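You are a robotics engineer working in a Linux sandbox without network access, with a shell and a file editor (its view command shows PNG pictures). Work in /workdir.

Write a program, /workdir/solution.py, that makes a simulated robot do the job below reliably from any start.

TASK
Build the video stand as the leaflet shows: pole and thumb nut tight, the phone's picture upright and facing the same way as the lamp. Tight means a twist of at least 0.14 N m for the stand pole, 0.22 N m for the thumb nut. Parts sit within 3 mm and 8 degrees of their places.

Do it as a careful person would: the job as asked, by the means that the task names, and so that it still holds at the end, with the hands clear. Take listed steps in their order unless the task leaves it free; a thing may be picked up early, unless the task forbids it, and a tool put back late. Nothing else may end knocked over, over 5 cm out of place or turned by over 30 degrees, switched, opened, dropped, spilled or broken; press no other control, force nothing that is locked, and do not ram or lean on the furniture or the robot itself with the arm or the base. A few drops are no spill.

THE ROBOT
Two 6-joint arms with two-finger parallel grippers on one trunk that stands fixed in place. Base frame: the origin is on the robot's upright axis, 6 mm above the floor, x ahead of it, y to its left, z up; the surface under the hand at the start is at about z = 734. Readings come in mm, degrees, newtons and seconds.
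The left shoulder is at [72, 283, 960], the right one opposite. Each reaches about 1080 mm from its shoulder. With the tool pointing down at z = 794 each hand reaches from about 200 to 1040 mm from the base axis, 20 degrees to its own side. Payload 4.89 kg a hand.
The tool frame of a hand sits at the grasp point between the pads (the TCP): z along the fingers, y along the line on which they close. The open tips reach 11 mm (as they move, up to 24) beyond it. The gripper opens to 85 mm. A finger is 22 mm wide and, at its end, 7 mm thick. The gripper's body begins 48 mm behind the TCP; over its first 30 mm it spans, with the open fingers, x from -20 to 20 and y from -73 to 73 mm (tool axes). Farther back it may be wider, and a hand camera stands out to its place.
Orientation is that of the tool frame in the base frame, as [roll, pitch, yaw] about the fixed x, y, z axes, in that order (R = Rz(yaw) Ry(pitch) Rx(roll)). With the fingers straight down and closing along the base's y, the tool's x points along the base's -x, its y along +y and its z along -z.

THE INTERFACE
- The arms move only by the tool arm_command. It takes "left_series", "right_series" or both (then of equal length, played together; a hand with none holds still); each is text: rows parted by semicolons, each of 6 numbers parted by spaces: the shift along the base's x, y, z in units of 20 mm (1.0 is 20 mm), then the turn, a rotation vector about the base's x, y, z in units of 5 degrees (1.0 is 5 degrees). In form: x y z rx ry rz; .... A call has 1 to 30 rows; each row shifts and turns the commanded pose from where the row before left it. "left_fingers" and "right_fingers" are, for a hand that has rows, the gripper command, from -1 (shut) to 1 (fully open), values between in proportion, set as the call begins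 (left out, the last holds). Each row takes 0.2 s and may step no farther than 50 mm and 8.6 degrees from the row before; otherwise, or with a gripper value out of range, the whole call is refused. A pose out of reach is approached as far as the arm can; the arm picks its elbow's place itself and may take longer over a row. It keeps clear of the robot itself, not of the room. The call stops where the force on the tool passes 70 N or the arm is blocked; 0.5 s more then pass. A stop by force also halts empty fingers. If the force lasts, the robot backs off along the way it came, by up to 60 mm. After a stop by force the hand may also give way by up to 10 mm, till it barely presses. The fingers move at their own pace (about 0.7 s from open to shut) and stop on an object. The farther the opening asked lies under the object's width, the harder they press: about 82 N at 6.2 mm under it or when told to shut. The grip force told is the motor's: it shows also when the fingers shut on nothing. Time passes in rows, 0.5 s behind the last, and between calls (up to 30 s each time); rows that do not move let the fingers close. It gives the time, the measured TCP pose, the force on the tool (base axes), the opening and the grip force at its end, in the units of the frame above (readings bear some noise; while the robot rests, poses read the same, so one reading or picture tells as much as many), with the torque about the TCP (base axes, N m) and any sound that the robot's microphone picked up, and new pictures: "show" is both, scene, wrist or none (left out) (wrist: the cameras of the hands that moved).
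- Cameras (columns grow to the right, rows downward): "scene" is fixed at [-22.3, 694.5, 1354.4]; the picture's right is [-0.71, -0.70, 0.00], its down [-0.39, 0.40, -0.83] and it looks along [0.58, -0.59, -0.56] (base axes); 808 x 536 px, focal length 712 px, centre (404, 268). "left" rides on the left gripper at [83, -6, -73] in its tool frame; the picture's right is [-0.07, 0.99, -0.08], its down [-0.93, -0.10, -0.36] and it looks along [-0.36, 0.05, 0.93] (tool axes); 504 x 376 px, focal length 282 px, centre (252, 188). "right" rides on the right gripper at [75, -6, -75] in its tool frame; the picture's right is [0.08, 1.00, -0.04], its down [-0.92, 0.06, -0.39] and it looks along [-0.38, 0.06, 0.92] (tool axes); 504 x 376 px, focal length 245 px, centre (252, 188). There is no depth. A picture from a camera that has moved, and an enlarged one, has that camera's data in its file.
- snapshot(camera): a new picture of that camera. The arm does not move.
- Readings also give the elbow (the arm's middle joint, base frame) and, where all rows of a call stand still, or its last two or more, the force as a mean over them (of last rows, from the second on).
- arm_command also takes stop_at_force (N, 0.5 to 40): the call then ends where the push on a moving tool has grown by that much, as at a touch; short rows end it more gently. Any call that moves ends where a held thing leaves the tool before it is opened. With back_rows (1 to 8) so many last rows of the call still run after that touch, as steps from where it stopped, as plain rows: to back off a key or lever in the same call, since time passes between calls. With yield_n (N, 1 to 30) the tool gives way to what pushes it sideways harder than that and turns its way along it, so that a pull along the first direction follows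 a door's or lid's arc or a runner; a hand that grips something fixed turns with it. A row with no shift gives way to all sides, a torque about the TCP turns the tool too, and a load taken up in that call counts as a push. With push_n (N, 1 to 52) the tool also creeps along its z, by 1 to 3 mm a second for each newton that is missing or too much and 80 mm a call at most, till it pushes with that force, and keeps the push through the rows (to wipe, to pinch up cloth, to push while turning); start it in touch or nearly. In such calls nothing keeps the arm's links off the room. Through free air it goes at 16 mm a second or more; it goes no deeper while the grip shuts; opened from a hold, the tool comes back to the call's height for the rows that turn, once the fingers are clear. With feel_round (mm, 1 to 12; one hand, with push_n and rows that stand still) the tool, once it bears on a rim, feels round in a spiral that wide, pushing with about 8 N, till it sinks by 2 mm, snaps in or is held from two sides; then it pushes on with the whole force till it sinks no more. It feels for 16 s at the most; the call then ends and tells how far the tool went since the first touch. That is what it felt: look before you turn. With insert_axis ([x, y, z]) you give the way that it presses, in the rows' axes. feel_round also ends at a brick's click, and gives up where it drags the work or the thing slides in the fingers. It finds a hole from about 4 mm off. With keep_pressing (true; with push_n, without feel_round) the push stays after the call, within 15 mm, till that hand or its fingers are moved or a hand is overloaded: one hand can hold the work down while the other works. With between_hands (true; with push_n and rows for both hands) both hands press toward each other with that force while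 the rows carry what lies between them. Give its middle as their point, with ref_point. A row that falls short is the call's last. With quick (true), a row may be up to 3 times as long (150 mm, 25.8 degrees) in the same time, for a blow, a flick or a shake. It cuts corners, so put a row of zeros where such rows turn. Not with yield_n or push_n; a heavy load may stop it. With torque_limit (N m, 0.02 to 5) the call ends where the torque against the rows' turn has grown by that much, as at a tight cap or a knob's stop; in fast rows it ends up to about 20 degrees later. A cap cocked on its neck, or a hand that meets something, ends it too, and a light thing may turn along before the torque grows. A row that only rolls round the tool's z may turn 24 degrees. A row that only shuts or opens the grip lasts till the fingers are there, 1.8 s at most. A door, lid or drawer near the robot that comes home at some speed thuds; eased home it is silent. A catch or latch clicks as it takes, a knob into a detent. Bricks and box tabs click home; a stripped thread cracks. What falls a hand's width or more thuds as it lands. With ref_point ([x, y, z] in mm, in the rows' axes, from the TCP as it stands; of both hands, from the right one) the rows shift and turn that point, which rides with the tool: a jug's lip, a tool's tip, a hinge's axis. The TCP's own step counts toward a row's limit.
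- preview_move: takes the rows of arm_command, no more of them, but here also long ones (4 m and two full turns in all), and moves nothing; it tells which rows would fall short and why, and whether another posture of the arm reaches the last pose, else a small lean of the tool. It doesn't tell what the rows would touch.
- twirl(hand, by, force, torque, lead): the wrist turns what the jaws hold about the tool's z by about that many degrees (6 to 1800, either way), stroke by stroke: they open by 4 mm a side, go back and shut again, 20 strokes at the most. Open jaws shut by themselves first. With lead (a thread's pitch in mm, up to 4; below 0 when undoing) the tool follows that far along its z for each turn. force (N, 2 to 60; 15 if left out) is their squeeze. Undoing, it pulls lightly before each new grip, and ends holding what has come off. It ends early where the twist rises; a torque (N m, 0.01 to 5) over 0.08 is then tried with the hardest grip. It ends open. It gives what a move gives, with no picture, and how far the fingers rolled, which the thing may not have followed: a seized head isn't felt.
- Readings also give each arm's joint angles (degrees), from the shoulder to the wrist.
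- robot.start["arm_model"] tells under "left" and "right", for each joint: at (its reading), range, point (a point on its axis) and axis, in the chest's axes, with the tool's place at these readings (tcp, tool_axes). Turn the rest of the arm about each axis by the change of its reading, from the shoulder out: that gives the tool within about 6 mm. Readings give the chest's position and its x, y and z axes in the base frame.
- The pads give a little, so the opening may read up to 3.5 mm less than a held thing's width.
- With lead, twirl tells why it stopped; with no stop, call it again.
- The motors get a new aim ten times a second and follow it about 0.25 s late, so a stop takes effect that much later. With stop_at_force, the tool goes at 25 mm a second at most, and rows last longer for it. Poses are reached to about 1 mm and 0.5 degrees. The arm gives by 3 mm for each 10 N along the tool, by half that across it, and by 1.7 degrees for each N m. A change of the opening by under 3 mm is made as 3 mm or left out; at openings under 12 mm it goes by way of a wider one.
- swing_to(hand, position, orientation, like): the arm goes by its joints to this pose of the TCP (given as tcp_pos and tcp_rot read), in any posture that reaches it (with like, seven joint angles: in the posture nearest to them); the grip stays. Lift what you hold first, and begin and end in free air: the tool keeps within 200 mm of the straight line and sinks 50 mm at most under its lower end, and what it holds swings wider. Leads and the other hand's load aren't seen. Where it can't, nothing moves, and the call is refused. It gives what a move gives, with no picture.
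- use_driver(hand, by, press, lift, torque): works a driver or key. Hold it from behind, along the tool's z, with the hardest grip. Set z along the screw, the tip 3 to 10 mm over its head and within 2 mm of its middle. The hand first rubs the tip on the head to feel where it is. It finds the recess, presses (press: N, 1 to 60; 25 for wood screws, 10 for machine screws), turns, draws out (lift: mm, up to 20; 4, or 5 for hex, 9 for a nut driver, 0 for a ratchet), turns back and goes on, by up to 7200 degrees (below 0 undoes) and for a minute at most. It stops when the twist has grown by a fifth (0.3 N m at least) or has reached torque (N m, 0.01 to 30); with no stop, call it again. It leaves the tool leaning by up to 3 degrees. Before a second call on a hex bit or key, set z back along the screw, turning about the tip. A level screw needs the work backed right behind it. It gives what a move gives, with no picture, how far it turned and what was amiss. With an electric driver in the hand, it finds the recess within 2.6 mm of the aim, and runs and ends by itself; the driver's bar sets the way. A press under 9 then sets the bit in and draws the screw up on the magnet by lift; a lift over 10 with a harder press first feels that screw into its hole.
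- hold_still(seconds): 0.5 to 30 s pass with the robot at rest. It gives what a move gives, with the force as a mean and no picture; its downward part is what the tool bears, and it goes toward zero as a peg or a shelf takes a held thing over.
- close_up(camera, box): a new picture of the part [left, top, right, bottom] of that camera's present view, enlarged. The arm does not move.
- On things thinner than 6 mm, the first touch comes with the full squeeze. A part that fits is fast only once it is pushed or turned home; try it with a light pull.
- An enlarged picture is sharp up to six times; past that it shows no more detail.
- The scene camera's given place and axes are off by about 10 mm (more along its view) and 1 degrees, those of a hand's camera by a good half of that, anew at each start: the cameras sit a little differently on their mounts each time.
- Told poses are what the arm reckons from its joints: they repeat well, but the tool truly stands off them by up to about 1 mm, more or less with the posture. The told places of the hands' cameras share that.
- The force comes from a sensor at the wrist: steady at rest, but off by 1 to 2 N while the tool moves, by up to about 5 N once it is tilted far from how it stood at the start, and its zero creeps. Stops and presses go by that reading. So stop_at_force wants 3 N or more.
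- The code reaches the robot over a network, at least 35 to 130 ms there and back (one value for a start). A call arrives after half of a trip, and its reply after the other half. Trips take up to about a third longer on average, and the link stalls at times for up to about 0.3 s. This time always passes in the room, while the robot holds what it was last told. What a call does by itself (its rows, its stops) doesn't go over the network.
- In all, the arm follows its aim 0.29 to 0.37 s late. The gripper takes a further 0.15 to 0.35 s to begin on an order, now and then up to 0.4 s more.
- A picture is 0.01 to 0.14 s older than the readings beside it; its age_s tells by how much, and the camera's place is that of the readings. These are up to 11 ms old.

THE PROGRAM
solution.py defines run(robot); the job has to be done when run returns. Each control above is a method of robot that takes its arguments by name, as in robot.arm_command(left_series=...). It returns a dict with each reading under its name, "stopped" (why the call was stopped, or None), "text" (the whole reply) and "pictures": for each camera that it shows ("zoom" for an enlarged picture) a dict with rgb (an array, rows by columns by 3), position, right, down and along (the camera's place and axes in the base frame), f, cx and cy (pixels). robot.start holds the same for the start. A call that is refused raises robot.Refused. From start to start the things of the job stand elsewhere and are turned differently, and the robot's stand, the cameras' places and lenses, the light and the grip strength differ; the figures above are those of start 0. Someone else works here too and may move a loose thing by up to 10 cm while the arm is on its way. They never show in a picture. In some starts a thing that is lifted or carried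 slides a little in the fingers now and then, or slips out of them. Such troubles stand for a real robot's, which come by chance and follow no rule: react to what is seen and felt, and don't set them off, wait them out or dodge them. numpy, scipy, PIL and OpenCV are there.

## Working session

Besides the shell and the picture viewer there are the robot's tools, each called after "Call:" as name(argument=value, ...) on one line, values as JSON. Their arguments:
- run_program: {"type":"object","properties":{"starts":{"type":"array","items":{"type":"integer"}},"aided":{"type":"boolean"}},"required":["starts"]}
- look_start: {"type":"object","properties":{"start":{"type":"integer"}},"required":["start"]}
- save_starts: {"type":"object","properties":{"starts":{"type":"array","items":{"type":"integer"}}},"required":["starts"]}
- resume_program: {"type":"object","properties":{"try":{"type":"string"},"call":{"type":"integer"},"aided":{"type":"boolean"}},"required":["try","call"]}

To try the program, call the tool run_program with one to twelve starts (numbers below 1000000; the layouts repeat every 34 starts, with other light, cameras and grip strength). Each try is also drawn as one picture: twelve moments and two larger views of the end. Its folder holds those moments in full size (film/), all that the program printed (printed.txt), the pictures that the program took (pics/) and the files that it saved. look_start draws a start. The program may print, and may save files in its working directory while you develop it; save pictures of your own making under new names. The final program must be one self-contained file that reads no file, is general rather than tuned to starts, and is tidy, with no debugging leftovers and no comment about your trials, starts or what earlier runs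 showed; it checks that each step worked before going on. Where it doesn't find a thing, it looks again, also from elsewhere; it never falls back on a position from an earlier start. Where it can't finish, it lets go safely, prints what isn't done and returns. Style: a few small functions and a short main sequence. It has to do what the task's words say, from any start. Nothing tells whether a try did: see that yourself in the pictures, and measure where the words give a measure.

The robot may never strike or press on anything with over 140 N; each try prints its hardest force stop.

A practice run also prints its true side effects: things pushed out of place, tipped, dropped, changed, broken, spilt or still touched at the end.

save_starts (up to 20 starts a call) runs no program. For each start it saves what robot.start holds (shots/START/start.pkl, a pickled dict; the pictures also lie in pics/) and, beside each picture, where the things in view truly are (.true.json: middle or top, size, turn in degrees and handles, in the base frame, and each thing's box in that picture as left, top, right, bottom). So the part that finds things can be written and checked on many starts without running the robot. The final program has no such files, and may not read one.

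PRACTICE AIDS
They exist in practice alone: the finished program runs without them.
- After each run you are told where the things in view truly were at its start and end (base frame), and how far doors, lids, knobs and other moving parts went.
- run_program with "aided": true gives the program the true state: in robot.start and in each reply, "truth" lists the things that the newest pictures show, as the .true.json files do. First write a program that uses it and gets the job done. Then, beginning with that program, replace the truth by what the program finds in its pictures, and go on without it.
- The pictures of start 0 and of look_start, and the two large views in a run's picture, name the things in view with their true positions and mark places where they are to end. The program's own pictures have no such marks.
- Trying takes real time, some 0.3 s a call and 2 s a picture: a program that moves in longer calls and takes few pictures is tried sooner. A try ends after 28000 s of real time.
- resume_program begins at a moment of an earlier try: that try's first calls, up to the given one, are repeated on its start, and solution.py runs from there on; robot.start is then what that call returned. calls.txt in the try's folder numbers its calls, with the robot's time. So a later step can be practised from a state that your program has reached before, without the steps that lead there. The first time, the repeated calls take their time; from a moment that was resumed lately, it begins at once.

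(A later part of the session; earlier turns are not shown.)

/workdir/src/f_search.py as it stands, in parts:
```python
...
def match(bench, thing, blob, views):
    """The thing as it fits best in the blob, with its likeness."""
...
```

Call:
run_program(starts=[0,1,2,4,8,9], aided=true)

```text
start 0: the program ran to its end; ended at 1618 s after 869 calls; force stops 0; side effects: none; picture: runs/023_start0/film.png
truly, at the start (base frame, mm): stand foot middle [535.0, 118.0, 760.0], turned -5.0 degrees; cross bar middle [389.0, 65.0, 752.0], turned 72.0 degrees; riser middle [510.0, 8.0, 765.0], turned -40.0 degrees; riser middle [441.0, -181.0, 765.0], turned -60.0 degrees; phone cradle middle [610.0, 438.0, 750.0], turned 50.0 degrees; demo phone middle [602.0, -112.0, 777.0], turned 98.0 degrees; video lamp middle [653.0, 192.0, 753.0], turned 17.0 degrees; amber diffuser middle [396.0, -77.0, 774.0], turned -82.0 degrees; lamp battery middle [640.0, 140.0, 763.0], turned 49.0 degrees; microphone holder middle [659.0, 69.0, 751.0], turned -36.0 degrees; microphone middle [504.0, -278.0, 766.0], turned -179.0 degrees; windscreen middle [419.0, -257.0, 752.0]; stand pole middle [294.0, 114.0, 747.0], turned 123.0 degrees; thumb nut middle [315.0, 320.0, 754.0], turned -149.0 degrees; video stand leaflet middle [822.0, 113.0, 867.0], turned -81.0 degrees; beige work board middle [480.0, 100.0, 747.0], turned -82.0 degrees
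truly, at the end (base frame, mm): stand foot middle [534.0, 112.0, 760.0], turned -17.0 degrees; cross bar middle [515.0, 106.0, 827.0], turned -73.0 degrees; riser middle [505.0, 210.0, 841.0], turned -72.0 degrees; riser middle [565.0, 14.0, 841.0], turned -73.0 degrees; phone cradle middle [490.0, 98.0, 838.0], turned -73.0 degrees; demo phone middle [373.0, 303.0, 777.0], turned 53.0 degrees; video lamp middle [653.0, 192.0, 753.0], turned 17.0 degrees; amber diffuser middle [397.0, -77.0, 774.0], turned -82.0 degrees; lamp battery middle [406.0, 209.0, 774.0], turned 49.0 degrees; microphone holder middle [565.0, 14.0, 867.0], turned -73.0 degrees; microphone middle [445.0, -63.0, 778.0], turned 180.0 degrees; windscreen middle [419.0, -257.0, 752.0]; stand pole middle [534.0, 112.0, 803.0], turned -14.0 degrees; thumb nut middle [534.0, 112.0, 841.0], turned -161.0 degrees
 video lamp could not be fitted. Not fitted: video lamp, microphone, amber diffuser, lamp battery, windscreen, demo phone
                                                                                                                                                                                                                                                                                                                                                                                                                                                                                                                                                                                                                                                                                                                                                                                                                                                                                                                                                                                                                                                                                                                                                                                                                                                                                                                                                                                                                                        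                                                                                                                                                                                                                                                                                                                                                                                                                                
[ 2081| 256|c869] VERDICT BAD ['video lamp', 'microphone', 'amber diffuser', 'lamp battery', 'windscreen', 'demo phone', 'video lamp yaw', 'demo phone yaw'] |  lamp 196.8/93 phone 186.8/0 fuser 365.0/6 ttery 244.5/0 creen 201.9/0 phone 254.1/0 yaw 90 yaw 126 turns [-17.0, -14.0, -161.0] were [[-17.0, -14.0, -161.0]]
EVENTS c78 the right hand found no way to its goal. c93 the right hand found no way to its goal. c108 the right hand found no way to its goal. c464 the microphone's riser is not fast in its place. c864 Stopped: the video lamp could not be fitted. Not fitted:

start 1: the program did not end by itself; ended at 280 s after 183 calls; force stops 0; side effects: none; picture: runs/023_start1/film.png
truly, at the start (base frame, mm): stand foot middle [527.0, -48.0, 761.0], turned -105.0 degrees; cross bar middle [403.0, -5.0, 753.0], turned 75.0 degrees; riser middle [478.0, 258.0, 766.0], turned 10.0 degrees; riser middle [655.0, -197.0, 755.0], turned -52.0 degrees; phone cradle middle [723.0, 188.0, 751.0], turned -2.0 degrees; demo phone middle [513.0, -265.0, 778.0], turned 75.0 degrees; video lamp middle [686.0, -36.0, 760.0], turned -149.0 degrees; amber diffuser middle [340.0, -155.0, 774.0], turned -105.0 degrees; lamp battery middle [308.0, -158.0, 775.0], turned -9.0 degrees; microphone holder middle [596.0, -292.0, 749.0], turned -117.0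 degrees; microphone middle [458.0, -325.0, 778.0], turned -168.0 degrees; windscreen middle [530.0, -156.0, 765.0]; stand pole middle [453.0, 134.0, 760.0], turned -19.0 degrees; thumb nut middle [434.0, 261.0, 755.0], turned -11.0 degrees; beige work board middle [483.0, -27.0, 748.0], turned -105.0 degrees; video stand leaflet middle [855.0, -161.0, 868.0], turned -99.0 degrees
truly, at the end (base frame, mm): stand foot middle [527.0, -48.0, 761.0], turned -105.0 degrees; cross bar middle [403.0, -5.0, 753.0], turned 75.0 degrees; riser middle [478.0, 258.0, 766.0], turned 10.0 degrees; riser middle [655.0, -197.0, 755.0], turned -52.0 degrees; phone cradle middle [723.0, 188.0, 751.0], turned -2.0 degrees; demo phone middle [513.0, -265.0, 778.0], turned 75.0 degrees; video lamp middle [686.0, -36.0, 760.0], turned -149.0 degrees; amber diffuser middle [340.0, -155.0, 774.0], turned -105.0 degrees; lamp battery middle [308.0, -158.0, 775.0], turned -9.0 degrees; microphone holder middle [596.0, -292.0, 749.0], turned -117.0 degrees; microphone middle [458.0, -325.0, 778.0], turned -168.0 degrees; windscreen middle [530.0, -156.0, 765.0]; stand pole middle [458.0, 180.0, 786.0], turned 128.0 degrees; thumb nut middle [434.0, 261.0, 755.0], turned -11.0 degrees; beige work board middle [483.0, -27.0, 748.0], turned -105.0 degrees
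[    8|   2|c12] sweep (0, 90, 180, -90)
[  372| 110|c63] surveyed; missing [] k 0.961
[  372| 110|c63] STATE survey
[  397| 111|c69]    sight stand foot 2 views [ 0.6 -0.9  0.5  0.   0. ]
[  397| 111|c69] ===== stand pole
[  397| 111|c69] STATE stand_pole
[  406| 111|c75]    sight stand pole 2 views [-0.8 -0.7 -0.5  0.  -0. ]
[  416| 114|c76] grasp stand pole left cost 8.1 w 25.0 lean 45/45 err [-0.8 -0.7 -0.5  0.  -0. ]
[  424| 115|c80]    fit grasp stand pole 0.56 moved [0.3 0.4 0.3] [ 0. -0. -0.]
[  431| 115|c86]    held d [-0.1 -0.2 -0.2] F [-3.2, 1.0, 2.5] M [-0.33, -0.29, -0.29] open 24.3 54.3
[  433| 115|c87] set_down stand pole [531.9  79.6 746.2] tilt 0
[  446| 115|c93]    fit measure stand pole 0.67 moved [ 0.8 -1.1 -0.5] [-0.2 -0.1 -2.7]
[  453| 115|c97]    lowered 1.3 d [-0.3 -0.4  1.3] F [4.1, -0.8, -0.2] M [0.07, 0.44, -0.23] open 24.3 54.7
[  463| 116|c105]    sight stand pole 2 views [-1.2 -0.1 -0.1  0.   0.2]
[  467| 117|c106] grasp stand pole left cost 0.4 w 25.0 lean 0/0 err [-1.2 -0.1 -0.1  0.   0.2]
[  473| 117|c109]    fit grasp stand pole 0.54 moved [-0.   0.1  0.8] [-0.   0.  -0.1]
[  476| 117|c112]    held d [0.1 0.3 0.3] F [0.1, 0.2, 0.9] M [0.01, -0.03, -0.01] open 24.7 54.6
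[  489| 117|c119]    fit measure stand pole 0.11 moved [ 1.2 -1.3 -0. ] [-2.9 -4.6  0.2] stand foot 0.52 moved [ 0.2 -0.3 -0. ] [-0.  -0.  -0.4]
Trying again: the stand pole and its place don't look as they should.
[  490| 118|c119] set_down stand pole [459.4 178.9 745.8] tilt 0
[  499| 118|c125]    fit measure stand pole 0.22 moved [ 1.  -1.1 -4.6] [-0.9 -0.9 -0.2]
[  506| 118|c130]    lowered 11.1 d [-0.7 -0.1 11.1] F [-0.2, 0.2, 0.4] M [-0.01, -0.05, -0.01] open 24.7 54.0
[  516| 118|c138]    sight stand foot 2 views [ 0.4 -0.8  0.7  0.   0. ]
[  525| 119|c144]    sight stand pole 2 views LOST
[  525| 119|c144] sweep [ 30 130 -70]

start 2: the program ran to its end; ended at 1569 s after 926 calls; force stops 0; side effects: none; picture: runs/023_start2/film.png
truly, at the start (base frame, mm): stand foot middle [507.0, 12.0, 757.0], turned -72.0 degrees; cross bar middle [392.0, 8.0, 750.0], turned 92.0 degrees; riser middle [539.0, -85.0, 763.0], turned 159.0 degrees; riser middle [638.0, 161.0, 742.0], turned 96.0 degrees; phone cradle middle [658.0, 299.0, 748.0], turned 174.0 degrees; demo phone middle [576.0, -211.0, 775.0], turned 92.0 degrees; video lamp middle [323.0, 399.0, 753.0], turned 29.0 degrees; amber diffuser middle [376.0, -155.0, 771.0], turned -88.0 degrees; lamp battery middle [300.0, -190.0, 760.0], turned -102.0 degrees; microphone holder middle [346.0, -350.0, 749.0], turned 56.0 degrees; microphone middle [558.0, -337.0, 764.0], turned -172.0 degrees; windscreen middle [359.0, -273.0, 762.0]; stand pole middle [539.0, 102.0, 756.0], turned -73.0 degrees; thumb nut middle [490.0, 174.0, 752.0], turned 6.0 degrees; video stand leaflet middle [773.0, 28.0, 865.0], turned -85.0 degrees; beige work board middle [478.0, 10.0, 745.0], turned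 -88.0 degrees
truly, at the end (base frame, mm): stand foot middle [503.0, 9.0, 757.0], turned -105.0 degrees; cross bar middle [497.0, 28.0, 824.0], turned -160.0 degrees; riser middle [409.0, -25.0, 838.0], turned -161.0 degrees; riser middle [599.0, 44.0, 838.0], turned 20.0 degrees; phone cradle middle [488.0, 53.0, 834.0], turned -160.0 degrees; demo phone middle [488.0, 53.0, 867.0], turned -160.0 degrees; video lamp middle [600.0, 40.0, 875.0], turned -160.0 degrees; amber diffuser middle [596.0, 52.0, 889.0], turned -160.0 degrees; lamp battery middle [604.0, 31.0, 890.0], turned -160.0 degrees; microphone holder middle [409.0, -25.0, 863.0], turned 106.0 degrees; microphone middle [409.0, -25.0, 894.0], turned -162.0 degrees; windscreen middle [409.0, -25.0, 918.0]; stand pole middle [503.0, 9.0, 800.0], turned -25.0 degrees; thumb nut middle [503.0, 9.0, 838.0], turned -46.0 degrees
490| 217|c915]    sight windscreen 2 views [-0.8 -0.6  0.2  0.   0. ]
[ 2491| 217|c915]    fit sits windscreen 0.61 moved [-0.4 -0.6 -0.1] [-2.7  2.   1.3] microphone 0.39 moved [-0.  -0.9  0.4] [-0.   0.   0.2]
The windscreen is in its place.
[ 2491| 217|c915] ===== demo phone
[ 2491| 217|c915] STATE demo_phone_again
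[ 2506| 220|c922]    sight demo phone 2 views [-0.2  0.2 -0.3  0.3  0. ]
[ 2507| 221|c922]    fit sits demo phone 0.43 moved [-0.3  1.  -0.4] [1.6 0.4 0.2] phone cradle 0.47 moved [ 0.2 -0.3 -0.2] [-0.  0.  0.]
The demo phone is in its place.
The video stand is built.
                                                                                                                                                                                                                                                                                                                                                                                                                                                                                                                                                                                                                                                                                                                                                                                                                                                                                                                                                                                                                                                                                                                                                                                                                                                                                                                                                                                                                                                                                                                                                                                                                                                                                                                                                                                                                                                                        
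[ 2511| 221|c926] VERDICT OK | yaw 0 yaw 0 turns [-105.0, -25.0, -46.0] were [[-105.0, -25.0, -46.0]]
EVENTS

start 4: the program ran to its end; ended at 2863 s after 1949 calls; force stops 0; side effects: none; picture: runs/023_start4/film.png
truly, at the start (base frame, mm): stand foot middle [570.0, 35.0, 775.0], turned -123.0 degrees; cross bar middle [427.0, 91.0, 767.0], turned 97.0 degrees; riser middle [305.0, 342.0, 781.0], turned 98.0 degrees; riser middle [693.0, 161.0, 759.0], turned 96.0 degrees; phone cradle middle [609.0, 344.0, 765.0], turned -72.0 degrees; demo phone middle [638.0, -101.0, 793.0], turned 103.0 degrees; video lamp middle [495.0, 328.0, 791.0], turned -95.0 degrees; amber diffuser middle [430.0, -86.0, 789.0], turned -77.0 degrees; lamp battery middle [408.0, -120.0, 790.0], turned 43.0 degrees; microphone holder middle [543.0, 232.0, 779.0], turned -60.0 degrees; microphone middle [626.0, -189.0, 793.0], turned 140.0 degrees; windscreen middle [522.0, -247.0, 768.0]; stand pole middle [411.0, 353.0, 774.0], turned -28.0 degrees; thumb nut middle [314.0, 245.0, 769.0], turned 66.0 degrees; video stand leaflet middle [829.0, 142.0, 882.0], turned -86.0 degrees; beige work board middle [496.0, 98.0, 762.0], turned -77.0 degrees
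truly, at the end (base frame, mm): stand foot middle [571.0, 35.0, 775.0], turned -124.0 degrees; cross bar middle [554.0, 45.0, 843.0], turned -120.0 degrees; riser middle [520.0, -53.0, 857.0], turned 60.0 degrees; riser middle [624.0, 123.0, 857.0], turned 60.0 degrees; phone cradle middle [532.0, 59.0, 853.0], turned -120.0 degrees; demo phone middle [439.0, 84.0, 793.0], turned -135.0 degrees; video lamp middle [628.0, 121.0, 895.0], turned -120.0 degrees; amber diffuser middle [617.0, 127.0, 909.0], turned -121.0 degrees; lamp battery middle [636.0, 116.0, 909.0], turned 60.0 degrees; microphone holder middle [520.0, -53.0, 882.0], turned -29.0 degrees; microphone middle [520.0, -53.0, 914.0], turned 136.0 degrees; windscreen middle [521.0, -53.0, 938.0]; stand pole middle [571.0, 35.0, 819.0], turned -108.0 degrees; thumb nut middle [571.0, 35.0, 856.0], turned 70.0 degrees
                                                                                                                                                                                                                                                                                                                                                                                                                                                                                                                                                                                                                                                                                                                                                                                                                                                                                                                                                                                                                                                                                                                                                                                                                                                                                                                                                                                                                                                                                                                                                                 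                                                                                                                                                                                                                                                                                
[ 3429| 430|c1949] VERDICT BAD ['demo phone?'] | yaw 0 turns [-124.0, -108.0, 70.0] were [[-124.0, -108.0, 70.0]]
EVENTS c647 the left hand found no way to its goal. c660 the right hand found no way to its goal. c673 the right hand found no way to its goal. c687 the left hand found no way to its goal. c701 the left hand found no way to its goal. c823 the demo phone and its place don't look as they should. c966 the demo phone is nowhere to be seen. c1128 the demo phone is nowhere to be seen. c1290 the demo phone is nowhere to be seen. c1452 the demo phone is nowhere to be seen. c1614 the demo phone is nowhere to be seen. c1776 the demo phone is nowhere to be seen. c1938 the demo phone is nowhere to be seen. c1945

start 8: the program ran to its end; ended at 1537 s after 803 calls; force stops 0; side effects: none; picture: runs/023_start8/film.png
truly, at the start (base frame, mm): stand foot middle [447.0, -88.0, 758.0], turned -173.0 degrees; cross bar middle [341.0, -38.0, 750.0], turned 92.0 degrees; riser middle [384.0, 149.0, 764.0], turned 34.0 degrees; riser middle [599.0, 81.0, 752.0], turned -13.0 degrees; phone cradle middle [335.0, 160.0, 760.0], turned 111.0 degrees; demo phone middle [532.0, -263.0, 776.0], turned 92.0 degrees; video lamp middle [532.0, 223.0, 774.0], turned 168.0 degrees; amber diffuser middle [327.0, -207.0, 773.0], turned -88.0 degrees; lamp battery middle [492.0, -282.0, 773.0], turned -69.0 degrees; microphone holder middle [366.0, -177.0, 762.0], turned -9.0 degrees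; microphone middle [479.0, -390.0, 765.0], turned -14.0 degrees; windscreen middle [552.0, -84.0, 763.0]; stand pole middle [434.0, 126.0, 757.0], turned 20.0 degrees; thumb nut middle [325.0, 303.0, 743.0], turned 111.0 degrees; video stand leaflet middle [765.0, 1.0, 865.0], turned -83.0 degrees; beige work board middle [430.0, -35.0, 745.0], turned -88.0 degrees
truly, at the end (base frame, mm): stand foot middle [447.0, -89.0, 758.0], turned -178.0 degrees; cross bar middle [426.0, -90.0, 827.0], turned -89.0 degrees; riser middle [449.0, -194.0, 842.0], turned 2.0 degrees; riser middle [445.0, 15.0, 842.0], turned 1.0 degrees; phone cradle middle [399.0, -90.0, 838.0], turned 91.0 degrees; demo phone middle [400.0, -90.0, 872.0], turned -89.0 degrees; video lamp middle [449.0, 16.0, 880.0], turned -89.0 degrees; amber diffuser middle [436.0, 16.0, 895.0], turned -89.0 degrees; lamp battery middle [459.0, 16.0, 895.0], turned -89.0 degrees; microphone holder middle [449.0, -194.0, 868.0], turned 4.0 degrees; microphone middle [449.0, -195.0, 900.0], turned -8.0 degrees; windscreen middle [449.0, -194.0, 925.0]; stand pole middle [447.0, -89.0, 803.0], turned 49.0 degrees; thumb nut middle [447.0, -89.0, 841.0], turned -135.0 degrees
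.7 -0.6  0.   0. ]
[ 2215| 244|c792]    fit sits windscreen 0.44 moved [-0.5 -0.8 -0.1] [-3.7  1.7 -0.7] microphone 0.38 moved [-1.2 -0.9  0.6] [ 0.   0.  -0.2]
The windscreen is in its place.
[ 2215| 244|c792] ===== demo phone
[ 2215| 244|c792] STATE demo_phone_again
[ 2231| 245|c799]    sight demo phone 2 views [-1.1 -0.4 -0.8 -0.1  0. ]
[ 2231| 246|c799]    fit sits demo phone 0.37 moved [ 1.1  0.3 -0.2] [ 0.1 -1.  -0. ] phone cradle 0.46 moved [ 0.4 -0.1  0.1] [ 0.  -0.  -0.1]
The demo phone is in its place.
The video stand is built.
                                                                                                                                                                                                                                                                                                                                                                                                                                                                                                                                                                                                                                                                                                                                                                                                                                                                                                                                                                                                                                                                                                                                                                                                                                                                                                                                                                                                                                                                                                                                                                                                                                                                                                                                                                                                                                                                        
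[ 2237| 246|c803] VERDICT OK | yaw 0 yaw 0 turns [-178.0, 49.0, -135.0] were [[-178.0, 49.0, -135.0]]
EVENTS c762 the demo phone is not fast in its place.

start 9: the program ran to its end; ended at 1258 s after 719 calls; force stops 0; side effects: vr cradle is still touched; picture: runs/023_start9/film.png
truly, at the start (base frame, mm): stand foot middle [682.0, 5.0, 770.0], turned 166.0 degrees; cross bar middle [571.0, -31.0, 763.0], turned 68.0 degrees; riser middle [666.0, -110.0, 776.0], turned 81.0 degrees; riser middle [748.0, 53.0, 776.0], turned -158.0 degrees; phone cradle middle [681.0, 139.0, 772.0], turned 170.0 degrees; demo phone middle [690.0, -278.0, 788.0], turned 78.0 degrees; video lamp middle [601.0, 359.0, 774.0], turned -83.0 degrees; amber diffuser middle [499.0, -176.0, 784.0], turned -103.0 degrees; lamp battery middle [716.0, -190.0, 785.0], turned -1.0 degrees; microphone holder middle [452.0, -384.0, 762.0], turned 51.0 degrees; microphone middle [614.0, -423.0, 777.0], turned -138.0 degrees; windscreen middle [783.0, -271.0, 763.0]; stand pole middle [858.0, 147.0, 758.0], turned -119.0 degrees; thumb nut middle [785.0, 21.0, 765.0], turned 17.0 degrees; beige work board middle [648.0, -40.0, 758.0], turned -102.0 degrees
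truly, at the end (base frame, mm): stand foot middle [685.0, 59.0, 770.0], turned -176.0 degrees; cross bar middle [666.0, 53.0, 837.0], turned -75.0 degrees; riser middle [660.0, 156.0, 851.0], turned 104.0 degrees; riser middle [711.0, -39.0, 851.0], turned -166.0 degrees; phone cradle middle [682.0, 139.0, 797.0], turned 171.0 degrees; demo phone middle [690.0, -278.0, 788.0], turned 78.0 degrees; video lamp middle [601.0, 359.0, 774.0], turned -83.0 degrees; amber diffuser middle [499.0, -176.0, 784.0], turned -103.0 degrees; lamp battery middle [717.0, -190.0, 785.0], turned -1.0 degrees; microphone holder middle [452.0, -384.0, 762.0], turned 51.0 degrees; microphone middle [614.0, -423.0, 777.0], turned -138.0 degrees; windscreen middle [783.0, -271.0, 763.0]; stand pole middle [685.0, 59.0, 813.0], turned -170.0 degrees; thumb nut middle [685.0, 59.0, 850.0], turned -163.0 degrees; beige work board middle [649.0, -40.0, 758.0], turned -102.0 degrees; video stand leaflet middle [964.0, -129.0, 878.0], turned -101.0 degrees
                                                                                                                                                                                                                                                                                                                                                                                                                                                                                                                                                                                                                                                                                                                                                                                                                                                                                                                                                                                                                                                                                                                                                                                                                                                                                                                                                                                                         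                                                                                                                                                                                                                           
[ 1858| 267|c719] VERDICT BAD ['phone cradle', 'microphone holder', 'video lamp', 'microphone', 'amber diffuser', 'lamp battery', 'windscreen', 'demo phone', 'video lamp yaw', 'demo phone yaw'] | radle 113.2/0 older 446.3/0  lamp 241.1/21 phone 167.4/0 fuser 540.8/0 ttery 560.4/0 creen 230.3/0 phone 419.1/0 yaw -8 yaw 153 turns [-176.0, -170.0, -163.0] were [[-176.0, -170.0, -163.0]]
EVENTS c107 the stand pole slipped out of the fingers. c238 the stand pole and its place don't look as they should. c667 the left hand found no way to its goal. c673 the left hand found no way to its goal. c679 the left hand found no way to its goal. c685 the left hand found no way to its goal. c691 the left hand found no way to its goal. c697 the left hand found no way to its goal. c703 the left hand found no way to its goal. c709 the left hand found no way to its goal. c715 Stopped: the phone cradle could not be fitted. Not fitted:
```

```bash
cd /workdir && cat > tools/lg.sh <<'E'
#!/bin/bash
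# lg.sh run from to : log lines between two call numbers
awk -v a=$2 -v b=$3 '{ if (match($0,/\|c[0-9]+\]/)) c=substr($0,RSTART+2,RLENGTH-3)+0; if (c>=a && c<=b && $0 !~ /STATE/ && NF) print }' /workdir/runs/$1/printed.txt | sed 's/^\[ *[0-9]*| *[0-9]*|/[/; s/  */ /g' | cut -c1-${4:-190}
E
chmod +x tools/lg.sh; tools/lg.sh 023_start9 64 330; echo; tools/lg.sh 023_start9 645 675; dmesg 2>/dev/null | tail -3; cat /sys/fs/cgroup/memory.events /sys/fs/cgroup/memory.max 2>/dev/null
```

```text
[c83] surveyed; missing [] k 0.962
[c90] sight stand foot 2 views [ 0.5 0.4 -0.1 0. 0. ]
[c90] ===== stand pole
[c96] sight stand pole 2 views [ 0.5 0.1 -1.4 0. 0. ]
[c96] grasp stand pole left cost 16.2 w 25.0 lean 33/60 err [ 0.5 0.1 -1.4 0. 0. ]
[c99] fit grasp stand pole 0.49 moved [-0.5 0.2 0.1] [ 0. -0. 0.]
[c105] held d [-0.9 -0.5 2.4] F [-2.2, 1.2, 5.7] M [-0.08, -0.12, -0.08] open 25.0 30.1
[c106] set_down stand pole [627. 221. 754.6] tilt 0
[c107] < arm_command [] stopped in row 5 (left hand): the held thing left the tool; the commanded pose is now the measured one
Trying again: the stand pole slipped out of the fingers.
[c113] sight stand foot 2 views [0.4 0.4 0.1 0. 0. ]
[c119] sight stand pole 2 views LOST
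[c119] sweep [ 30 130 -70]
[c164] sight stand pole 2 views [ 0.2 -0. -1.3 0. 0. ]
[c165] grasp stand pole left cost 5.0 w 25.0 lean 21/21 err [ 0.2 -0. -1.3 0. 0. ]
[c168] fit grasp stand pole 0.59 moved [-0.1 -0.5 -0.1] [0. 0. 0.]
[c172] held d [-0.1 0.2 -0.5] F [0.2, -1.1, 0.3] M [0.15, 0.06, 0.01] open 25.0 30.1
[c173] set_down stand pole [650.2 256.7 767.2] tilt 90
[c179] fit measure stand pole 0.55 moved [ 0.2 -0.4 0.2] [-0.1 -0.8 -0.2]
[c184] lowered 0.4 d [ 0.2 -0.5 0.3] F [0.0, -0.9, 0.5] M [0.13, -0.01, 0.01] open 25.0 30.1
[c192] sight stand pole 2 views [ 0.1 0.5 -0.5 0. 0.2]
[c193] grasp stand pole left cost 8.4 w 25.0 lean 30/60 err [ 0.1 0.5 -0.5 0. 0.2]
[c196] fit grasp stand pole 0.60 moved [ 0.1 0.3 -0.3] [-0. 0. -0.1]
[c201] held d [-0.8 -0.6 -0.2] F [-0.6, -0.2, -1.1] M [0.03, -0.18, -0.06] open 25.0 30.2
[c202] set_down stand pole [640. 100. 754.6] tilt 0
[c208] fit measure stand pole 0.45 moved [ 0.5 -0.3 -1.4] [-0.7 -0.3 0.2]
[c213] lowered 1.7 d [0.1 0. 1.7] F [-1.3, 1.7, -1.6] M [-0.03, -0.13, -0.13] open 25.0 29.7
[c221] sight stand pole 2 views [-0.1 0.5 -1.2 0. 0.2]
[c222] grasp stand pole left cost 0.3 w 25.0 lean 0/0 err [-0.1 0.5 -1.2 0. 0.2]
[c225] fit grasp stand pole 0.60 moved [-0.2 0. -0.5] [-0. 0. -0.1]
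[c231] held d [-0.5 -0.2 0.6] F [-0.3, 0.1, 0.3] M [-0.03, -0.05, 0.0] open 25.0 29.6
[c238] fit measure stand pole 0.08 moved [ 0.6 -3.4 1.7] [-3.5 -3.7 -0.1] stand foot 0.58 moved [0.1 0.1 0.1] [ 0. -0. -0.1]
Trying again: the stand pole and its place don't look as they should.
[c238] set_down stand pole [627. 221. 754.6] tilt 0
[c244] fit measure stand pole 0.09 moved [3.9 5. 1.8] [ 8.3 -3. 0.5]
[c249] lowered 12.4 d [ 1.2 0.6 12.4] F [-0.6, -0.5, -0.6] M [0.07, -0.01, -0.01] open 24.3 29.5
[c258] sight stand foot 2 views LOST
[c258] sweep [ 30 130 -70]
[c303] sight stand foot 2 views [ 0.3 0.5 -0. 0. 0. ]
[c309] sight stand pole 2 views LOST
[c309] sweep [ 30 130 -70]

[c649] lowered 0.1 d [-0.1 -0. 0.1] F [-0.2, 0.5, 0.4] M [-0.03, 0.01, 0.02] open 19.2 23.1
[c653] fit sits microphone's riser 0.66 moved [-0.1 0.5 -0.3] [-0.1 0.3 -0. ] cross bar 0.42 moved [ 0.2 0.4 -0.1] [ 0. 0. -0.]
The microphone's riser is in its place.
[c653] ===== phone cradle
[c659] sight phone cradle 2 views [ 0.7 0.6 -0.5 0.3 0. ]
[c660] grasp phone cradle left cost 8.8 w 16.5 lean 30/30 err [ 0.7 0.6 -0.5 0.3 0. ]
[c663] fit grasp phone cradle 0.50 moved [-0.9 0.1 -0. ] [ 0. -0. -0.]
[c666] held d [-0.7 0.1 -0.1] F [0.7, 0.4, -0.6] M [-0.08, 0.13, 0.04] open 16.3 19.6
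Trying again: the left hand found no way to its goal.
[c667] set_down phone cradle [581.9 14.2 754.6] tilt 0
[c673] fit locate_bar cross bar 0.54 moved [0.1 0.5 0.5] [ 0. -0. 0.1]
[c673] set_down phone cradle [603.1 -69.3 754.6] tilt 0
Trying again: the left hand found no way to its goal.
[c673] set_down phone cradle [581.9 14.2 754.6] tilt 0
```

View /workdir/runs/023_start1/ov_0119_measure.jpg

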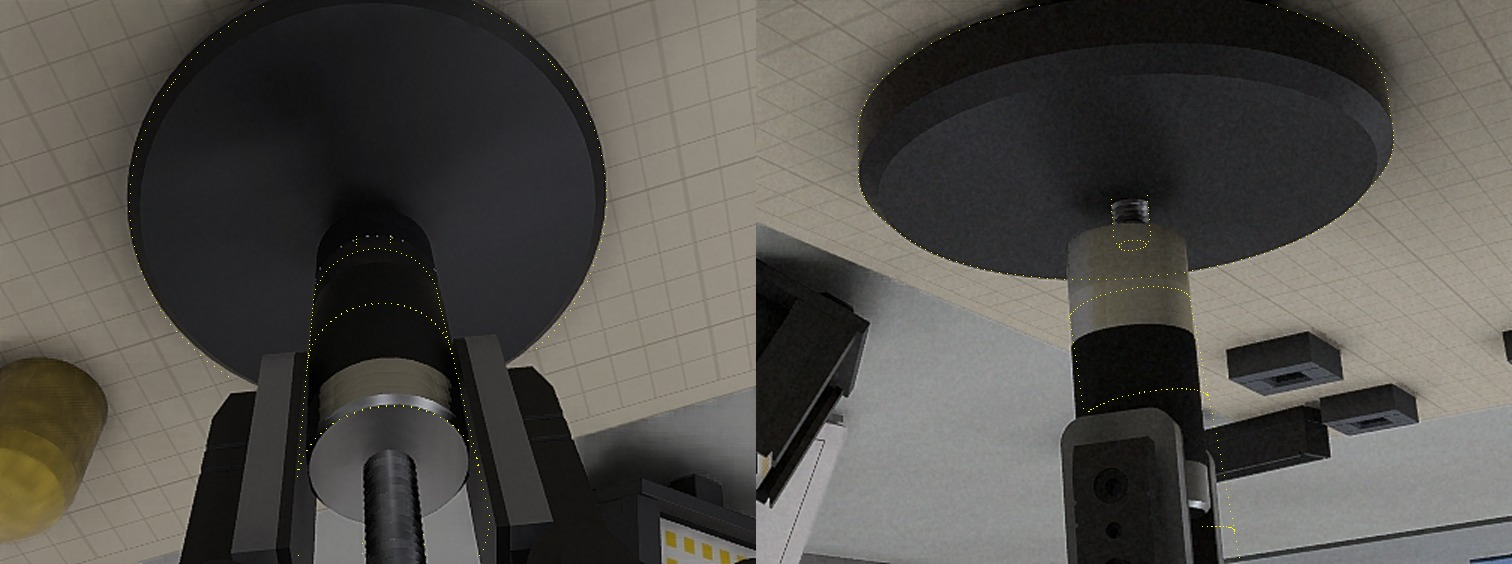

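```bash
cd /workdir && tools/lg.sh 023_start4 630 850; echo; tools/lg.sh 023_start8 735 780; echo;  tools/lg.sh 023_start0 440 620 | grep -v -e 'fit grasp' -e held; grep -h -e tighten -e 'twist st' runs/023_start{0,2,4,8,9}/printed.txt | cut -c12-150
```

```text
[c633] fit measure microphone 0.56 moved [-0.3 0.3 -1.3] [ 0.6 0.1 -1.8] microphone holder 0.42 moved [ 0.9 -0.6 -1. ] [0. 0. 0.6]
[c636] lowered -0.4 d [ 0.2 -0.1 -0.4] F [0.9, -0.5, 4.5] M [0.0, 0.17, 0.01] open 19.2 39.6
[c640] fit sits microphone 0.62 moved [0.2 0.3 0.3] [-0. -0.2 -1.9] microphone holder 0.41 moved [ 0.1 -0. -0.1] [ 0. -0. 0.1]
The microphone is in its place.
[c640] ===== amber diffuser
[c646] sight amber diffuser 2 views [ 0.9 0.3 0.2 0.3 -0.5]
[c647] grasp amber diffuser left cost 4.4 w 2.9 lean 6/0 err [ 0.9 0.3 0.2 0.3 -0.5]
Trying again: the left hand found no way to its goal.
[c653] fit locate_bar cross bar 0.51 moved [ 0.4 -0.3 0.4] [-0. 0. -0.2]
[c660] sight amber diffuser 2 views [ 0.8 0.2 0.2 0.2 -0.5]
[c660] grasp amber diffuser right cost 4.4 w 2.9 lean 6/0 err [ 0.8 0.2 0.2 0.2 -0.5]
Trying again: the right hand found no way to its goal.
[c666] fit locate_bar cross bar 0.51 moved [-0.1 0.2 -0.1] [-0. 0. -0.]
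[c673] sight amber diffuser 2 views [ 0.7 0. 0.1 0.3 -0.5]
[c673] grasp amber diffuser right cost 4.6 w 2.9 lean 6/0 err [ 0.7 0. 0.1 0.3 -0.5]
Trying again: the right hand found no way to its goal.
[c679] fit locate_bar cross bar 0.51 moved [-0.2 0. 0. ] [-0. 0. 0.]
[c686] sight amber diffuser 2 views [ 0.8 -0. 0. 0.3 -0.5]
[c687] grasp amber diffuser left cost 5.1 w 2.9 lean 6/0 err [ 0.8 -0. 0. 0.3 -0.5]
Trying again: the left hand found no way to its goal.
[c693] fit locate_bar cross bar 0.51 moved [ 0.2 -0.1 0.1] [-0. 0. 0.]
[c700] sight amber diffuser 2 views [ 0.5 0. 0. 0.3 -0.5]
[c701] grasp amber diffuser left cost 8.7 w 2.9 lean 16/15 err [ 0.5 0. 0. 0.3 -0.5]
Trying again: the left hand found no way to its goal.
[c707] fit locate_bar cross bar 0.51 moved [-0.1 0.1 -0. ] [-0. 0. -0.]
[c714] sight amber diffuser 2 views [ 0.8 0. 0.2 0.3 -0.5]
[c715] grasp amber diffuser left cost 8.9 w 2.9 lean 16/15 err [ 0.8 0. 0.2 0.3 -0.5]
[c718] fit grasp amber diffuser 0.83 moved [-0.1 0.7 1.1] [-0. 0. 0.]
[c724] held d [-0.5 0.2 0. ] F [-0.3, -0.2, 0.0] M [0.01, 0.0, -0.02] open 2.7 51.6
[c731] fit measure amber diffuser 0.63 moved [ 1.6 0.9 -2.6] [ 0.3 -0.7 0.2] video lamp 0.41 moved [ 0.3 0.1 -0.4] [-0. 0. -0.4]
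[c735] lowered 0.2 d [0.5 0.2 0.2] F [0.0, 0.7, 1.0] M [0.09, -0.13, -0.01] open 2.7 50.9
[c739] fit sits amber diffuser 0.65 moved [-0.5 -0.7 -0.1] [ 0.1 -0.2 0.1] video lamp 0.41 moved [-0.6 -0.6 -0.1] [-0. -0. 0.4]
The amber diffuser is in its place.
[c739] ===== lamp battery
[c745] sight lamp battery 2 views [ 0.6 -0.3 -0.3 0.2 0. ]
[c746] grasp lamp battery left cost 4.1 w 34.7 lean 15/15 err [ 0.6 -0.3 -0.3 0.2 0. ]
[c749] fit grasp lamp battery 0.63 moved [ 0.1 0.2 -0.7] [-0. -0. -0.1]
[c752] held d [ 0.6 0.3 -0.3] F [-0.6, 0.2, -0.1] M [-0.04, -0.06, -0.01] open 35.2 44.3
[c759] fit measure lamp battery 0.54 moved [-0.3 0.4 -3.7] [-0.1 0. -0.4] video lamp 0.41 moved [ 0. 0.1 -0.1] [-0. 0. 0.]
[c764] lowered 0.3 d [-0.1 0.3 0.3] F [-0.1, 0.4, 0.8] M [-0.05, 0.03, 0.01] open 35.2 44.5
[c768] fit sits lamp battery 0.63 moved [-0.4 -0.3 -0.1] [0.1 0.1 0.3] video lamp 0.40 moved [0. 0. 0.1] [-0. -0. -0.1]
The lamp battery is in its place.
[c768] ===== windscreen
[c774] sight windscreen 2 views [ 0.8 0. -1. 0. 0. ]
[c775] grasp windscreen right cost 1.4 w 32.3 lean 0/0 err [ 0.8 0. -1. 0. 0. ]
[c778] fit grasp windscreen 0.39 moved [-0.6 1.8 2.8] [ 0. -0. 1.]
[c783] held d [-0.1 0.3 0.4] F [1.7, -0.6, 0.3] M [0.08, 0.21, 0.0] open 28.4 0.1
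[c790] fit measure windscreen 0.56 moved [-0.8 0.5 0.1] [ 1.5 1.1 -4.8] microphone 0.41 moved [0.7 0.7 0.2] [-0. 0. 0.2]
[c795] lowered -3.2 d [-0.1 -0.2 -3.2] F [1.9, -0.6, 1.7] M [0.07, 0.26, 0.02] open 28.4 0.4
[c799] fit sits windscreen 0.52 moved [-0.6 -0.4 3.1] [-0.5 3.5 -0.4] microphone 0.34 moved [ 0.2 -0.4 -0.4] [-0. 0. 0.1]
The windscreen is in its place.
[c799] ===== demo phone
[c805] sight demo phone 2 views [ 0. 0.5 -1.4 0.2 0. ]
[c806] grasp demo phone right cost 0.7 w 8.2 lean 0/0 err [ 0. 0.5 -1.4 0.2 0. ]
[c810] fit grasp demo phone 0.73 moved [-0.1 -0.8 0.6] [ 0. 0. -0.]
[c816] held d [-0.5 0. -0.4] F [2.0, -0.3, 0.4] M [0.06, 0.25, -0.03] open 8.3 43.3
[c823] fit measure demo phone 0.13 moved [ 1.9 -0.4 -2.4] [-0.2 -1.2 -0.9] phone cradle 0.38 moved [-0. -0.3 0.8] [-0. 0. 0.1]
Trying again: the demo phone and its place don't look as they should.
[c823] set_down demo phone [439.3 84.4 760.2] tilt 0
[c830] fit measure demo phone 0.11 moved [-0. 2.5 -0.2] [1.9 0.1 1.4]
[c835] lowered 18.6 d [ 0.5 0.8 18.6] F [2.3, -0.3, 0.6] M [0.04, 0.35, 0.02] open 8.3 31.9
[c843] fit locate_bar cross bar 0.55 moved [-0.5 -0.1 -0.4] [-0. 0. -0.3]
[c850] sight demo phone 2 views LOST
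[c850] sweep [ 30 130 -70]

[c736] sight demo phone 2 views [-0.2 -0.3 -0.7 -0. 0. ]
[c737] grasp demo phone right cost 0.4 w 8.4 lean 0/0 err [-0.2 -0.3 -0.7 -0. 0. ]
[c741] fit grasp demo phone 0.76 moved [-0. -0.5 2.1] [ 0. 0. -0.]
[c747] held d [ 0.1 -0.4 0.6] F [-0.8, -0.5, 0.5] M [0.08, -0.13, 0.0] open 8.6 42.6
[c755] fit measure demo phone 0.38 moved [ 0.2 -0.6 0.7] [0.2 0.1 0. ] phone cradle 0.43 moved [0.2 0.1 0.7] [-0. 0. 0.2]
[c758] lowered 0.3 d [0. 0.2 0.3] F [-0.5, -0.5, 0.5] M [0.02, -0.02, 0.0] open 8.6 43.6
[c762] fit sits demo phone 0.50 moved [-2.7 -0.1 -0.2] [-0.3 2.6 -0.2] phone cradle 0.49 moved [-0.1 -0.1 -0. ] [-0. -0. -0.3]
Trying again: the demo phone is not fast in its place.
[c768] fit locate_bar cross bar 0.49 moved [-1.2 -1.3 0.3] [0. 0. 0.3]
[c774] sight demo phone 2 views [-2.4 -0.9 -0.8 0. 2.6]
[c774] fit sits demo phone 0.39 moved [ 2.5 0.5 -0.3] [ 0.1 -2.3 0. ] phone cradle 0.45 moved [ 0.1 0.3 -0. ] [ 0. -0. -0.1]
The demo phone is in its place.
[c774] ===== amber diffuser
[c780] sight amber diffuser 2 views [ 0.4 -0.2 -0.4 0.4 0. ]
[c780] fit sits amber diffuser 0.71 moved [ 0.3 -0.1 0.1] [-0. -0.5 -0.1] video lamp 0.38 moved [ 0. 1.2 -0.4] [-0. 0. 0.4]
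The amber diffuser is in its place.
[c780] ===== lamp battery

[c444] fit measure microphone's riser 0.50 moved [-0.2 0.4 0.1] [1. 0.4 3.1] cross bar 0.45 moved [-0.5 -0.4 -0.1] [-0. -0. 0.3]
[c449] lowered 9.0 d [0.9 0.1 9. ] F [-0.4, 0.0, -0.6] M [0.0, -0.08, 0.01] open 19.6 81.5
[c456] fit measure microphone's riser 0.48 moved [-0.2 -0.3 0.1] [-0.2 0.2 -0.1] cross bar 0.48 moved [-0. -0. -0.] [-0. 0. -0.1]
[c460] lowered 0.2 d [-0.2 -0.3 0.2] F [-0.8, 0.2, 0.8] M [-0.05, -0.1, -0.01] open 19.6 81.3
[c464] fit sits microphone's riser 0.59 moved [-0.6 -0.4 -0.3] [-0.5 0.7 1.5] cross bar 0.56 moved [ 0.8 -0.1 -2.2] [-0. -0. 0.8]
Trying again: the microphone's riser is not fast in its place.
[c470] fit locate_bar cross bar 0.50 moved [-1.5 -0.4 1.6] [-0. 0. -1.9]
[c477] sight microphone's riser 2 views [-0.3 -1.3 0.4 0.1 1.2]
[c477] fit sits microphone's riser 0.65 moved [0.3 0.3 0. ] [ 0.6 -0.7 -0.1] cross bar 0.67 moved [ 0.3 -1.4 -0.5] [0. 0. 0.]
The microphone's riser is in its place.
[c477] ===== phone cradle
[c483] sight phone cradle 2 views [-0.9 -2. 0.4 -0.1 0.1]
[c483] grasp phone cradle left cost 2.7 w 16.7 lean 1/0 err [-0.9 -2. 0.4 -0.1 0.1]
[c499] fit measure phone cradle 0.53 moved [ 0.6 -1.2 0.1] [ 0.2 -0.8 0.1] cross bar 0.42 moved [-0.7 1.4 1.4] [-0. 0. 0.1]
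[c504] lowered -0.3 d [ 0. 0. -0.3] F [0.4, 0.3, 0.3] M [0.06, -0.08, 0.02] open 16.8 54.7
[c508] fit sits phone cradle 0.59 moved [ 0.2 0. -0. ] [ 0.1 -0.6 0.1] cross bar 0.48 moved [ 0.1 0.3 -0.4] [-0. 0. 0.1]
The phone cradle is in its place.
[c508] ===== microphone holder
[c514] sight microphone holder 2 views [-1.4 -1.3 0.3 0.5 0. ]
[c515] grasp microphone holder left cost 1.7 w 27.4 lean 0/0 err [-1.4 -1.3 0.3 0.5 0. ]
[c531] fit measure microphone holder 0.49 moved [-0. -0.4 0.8] [-0.1 0.2 0.8] microphone's riser 0.61 moved [ 0.2 -0.9 0.3] [-0. -0. 0.2]
[c536] lowered -0.8 d [-0.8 0.1 -0.8] F [-0.6, 0.0, 0.5] M [0.0, -0.09, 0.03] open 26.4 80.0
[c540] fit sits microphone holder 0.54 moved [0. 0.2 0.2] [-0.1 -0.1 -1.4] microphone's riser 0.63 moved [-0.5 0.1 0.3] [-0. 0. 0.]
The microphone holder is in its place.
[c540] ===== video lamp
[c546] sight video lamp 2 views [-0.3 -2. -0.6 0. 0. ]
[c552] sight lamp battery 2 views [-1.1 -1.1 -0.2 -0.3 0. ]
[c553] grasp lamp battery left cost 0.2 w 34.6 lean 0/0 err [-1.1 -1.1 -0.2 -0.3 0. ]
[c563] set_down lamp battery [402.3 227.4 746.2] tilt 0
[c569] fit measure lamp battery 0.48 moved [ 0.2 -0.8 -2. ] [-0.6 -0.5 0.8]
[c574] lowered 0.0 d [-0.3 -0.4 0. ] F [-0.4, 0.2, -0.2] M [-0.03, -0.1, 0.02] open 35.2 80.6
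[c582] sight video lamp 2 views [-0.5 -1.7 -0.3 0. 0. ]
[c588] sight demo phone 2 views [ 1.1 -0.1 -1. -0.1 0. ]
[c589] grasp demo phone right cost 0.5 w 8.2 lean 0/0 err [ 1.1 -0.1 -1. -0.1 0. ]
[c599] set_down demo phone [428.3 34.1 746.3] tilt 0
[c605] fit measure demo phone 0.52 moved [ 0.5 -1.7 1.5] [-1.3 -0.5 -0.1]
[c609] lowered -0.3 d [ 0.5 0. -0.3] F [-0.6, 0.1, 0.2] M [-0.03, -0.07, -0.01] open 8.5 66.5
[c617] sight video lamp 2 views [-0.4 -1.8 -0.5 0. 0. ]
|c206]    twist stopped roll 117 d [ 2.3 -1.9  1.1] F [-0.7, 0.2, 0.0] M [0.04, -0.13, -0.01] open 25.2 81.8
|c220]    tighten True d [ 1.3 -0.9  1.1] F [0.7, -1.8, 4.9] M [-0.02, -0.11, 0.28] open 25.2 82.2
|c344]    twist stopped roll -59 d [ 0.1 -0.9 -0. ] F [0.0, 0.1, 0.2] M [0.0, -0.06, -0.04] open 29.6 82.1
|c364]    tighten True d [-0.1  0.6  0.9] F [-1.4, -0.9, 9.2] M [-0.15, 0.04, 0.21] open 31.2 81.6
|c161]    twist stopped roll 3 d [-1.2 -0.7 -0.3] F [0.5, 0.6, -0.2] M [-0.03, 0.04, -0.1] open 24.8 40.0
|c182]    tighten True d [-0.1 -0.2  1. ] F [-2.7, 1.6, 6.7] M [0.0, 0.03, 0.52] open 24.8 39.7
|c289]    twist stopped roll -39 d [ 0.6 -0.9 -1.2] F [-2.4, 2.2, 0.0] M [0.43, 0.11, -0.03] open 30.9 39.3
|c344]    tighten False d [ 1.7 -2.9 -0.1] F [0.1, -2.3, 12.3] M [-0.09, 0.02, 0.01] open 28.6 39.5
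|c365]    twist stopped roll -54 d [ 1.3 -0.5 -0.3] F [1.6, -2.1, -0.4] M [0.15, 0.05, 0.01] open 30.9 39.6
|c420]    tighten False d [ 1.8 -2.1 -2.4] F [2.6, -8.4, 11.9] M [-0.13, -0.18, 0.02] open 28.6 40.1
|c423]    twist stopped roll 131 d [ 1.5  1.3 -3. ] F [1.5, -2.0, 0.2] M [-0.12, -0.05, -0.13] open 28.6 39.7
|c466]    tighten True d [-0.2 -0.5 -7.2] F [-2.0, 0.2, 9.2] M [0.01, 0.06, 0.11] open 28.9 40.1
|c191]    twist stopped roll 48 d [-0.6  0.4  0.1] F [0.2, 0.9, 0.2] M [-0.11, 0.01, -0.1] open 25.2 56.6
|c211]    tighten True d [ 0.2 -0.2  1.1] F [-3.5, 1.8, 8.1] M [0.0, 0.08, 0.51] open 25.2 57.0
|c341]    twist stopped roll 138 d [-0.4 -0.2 -1.1] F [0.3, -0.1, -0.2] M [0.03, 0.06, -0.08] open 28.7 56.7
|c365]    tighten True d [ 0.4 -0.2  0.2] F [0.8, 0.2, 8.2] M [-0.08, -0.12, 0.36] open 28.7 56.5
|c161]    twist stopped roll -75 d [1.1 0.5 1.5] F [-0.1, 0.6, 0.1] M [-0.08, 0.0, -0.14] open 25.7 54.6
|c183]    tighten True d [ 0.6 -0.4  1.4] F [-0.9, 1.7, 7.8] M [-0.01, 0.1, 0.42] open 25.7 54.6
|c335]    twist stopped roll 19 d [-0.5 -0.6  0.3] F [0.5, -0.3, 1.0] M [0.0, 0.06, -0.07] open 31.2 54.6
|c368]    tighten True d [ 0.1 -0.1  0.3] F [0.7, -0.6, 9.0] M [0.0, 0.17, 0.36] open 29.6 54.9
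|c408]    twist stopped roll 83 d [-0.5  1.2 -1.5] F [0.7, -0.4, -0.8] M [0.04, 0.09, -0.08] open 24.3 30.1
|c424]    tighten True d [0.3 0.3 0.9] F [-2.0, 1.2, 7.4] M [-0.01, 0.21, 0.26] open 25.0 29.9
|c547]    twist stopped roll 123 d [ 2.1  1.3 -1. ] F [-0.2, 0.8, -0.6] M [-0.09, -0.03, -0.08] open 30.1 29.5
|c573]    tighten True d [ 0.9 -0.4 -5.7] F [0.6, -2.0, 9.0] M [0.09, 0.22, 0.28] open 30.1 29.5
```

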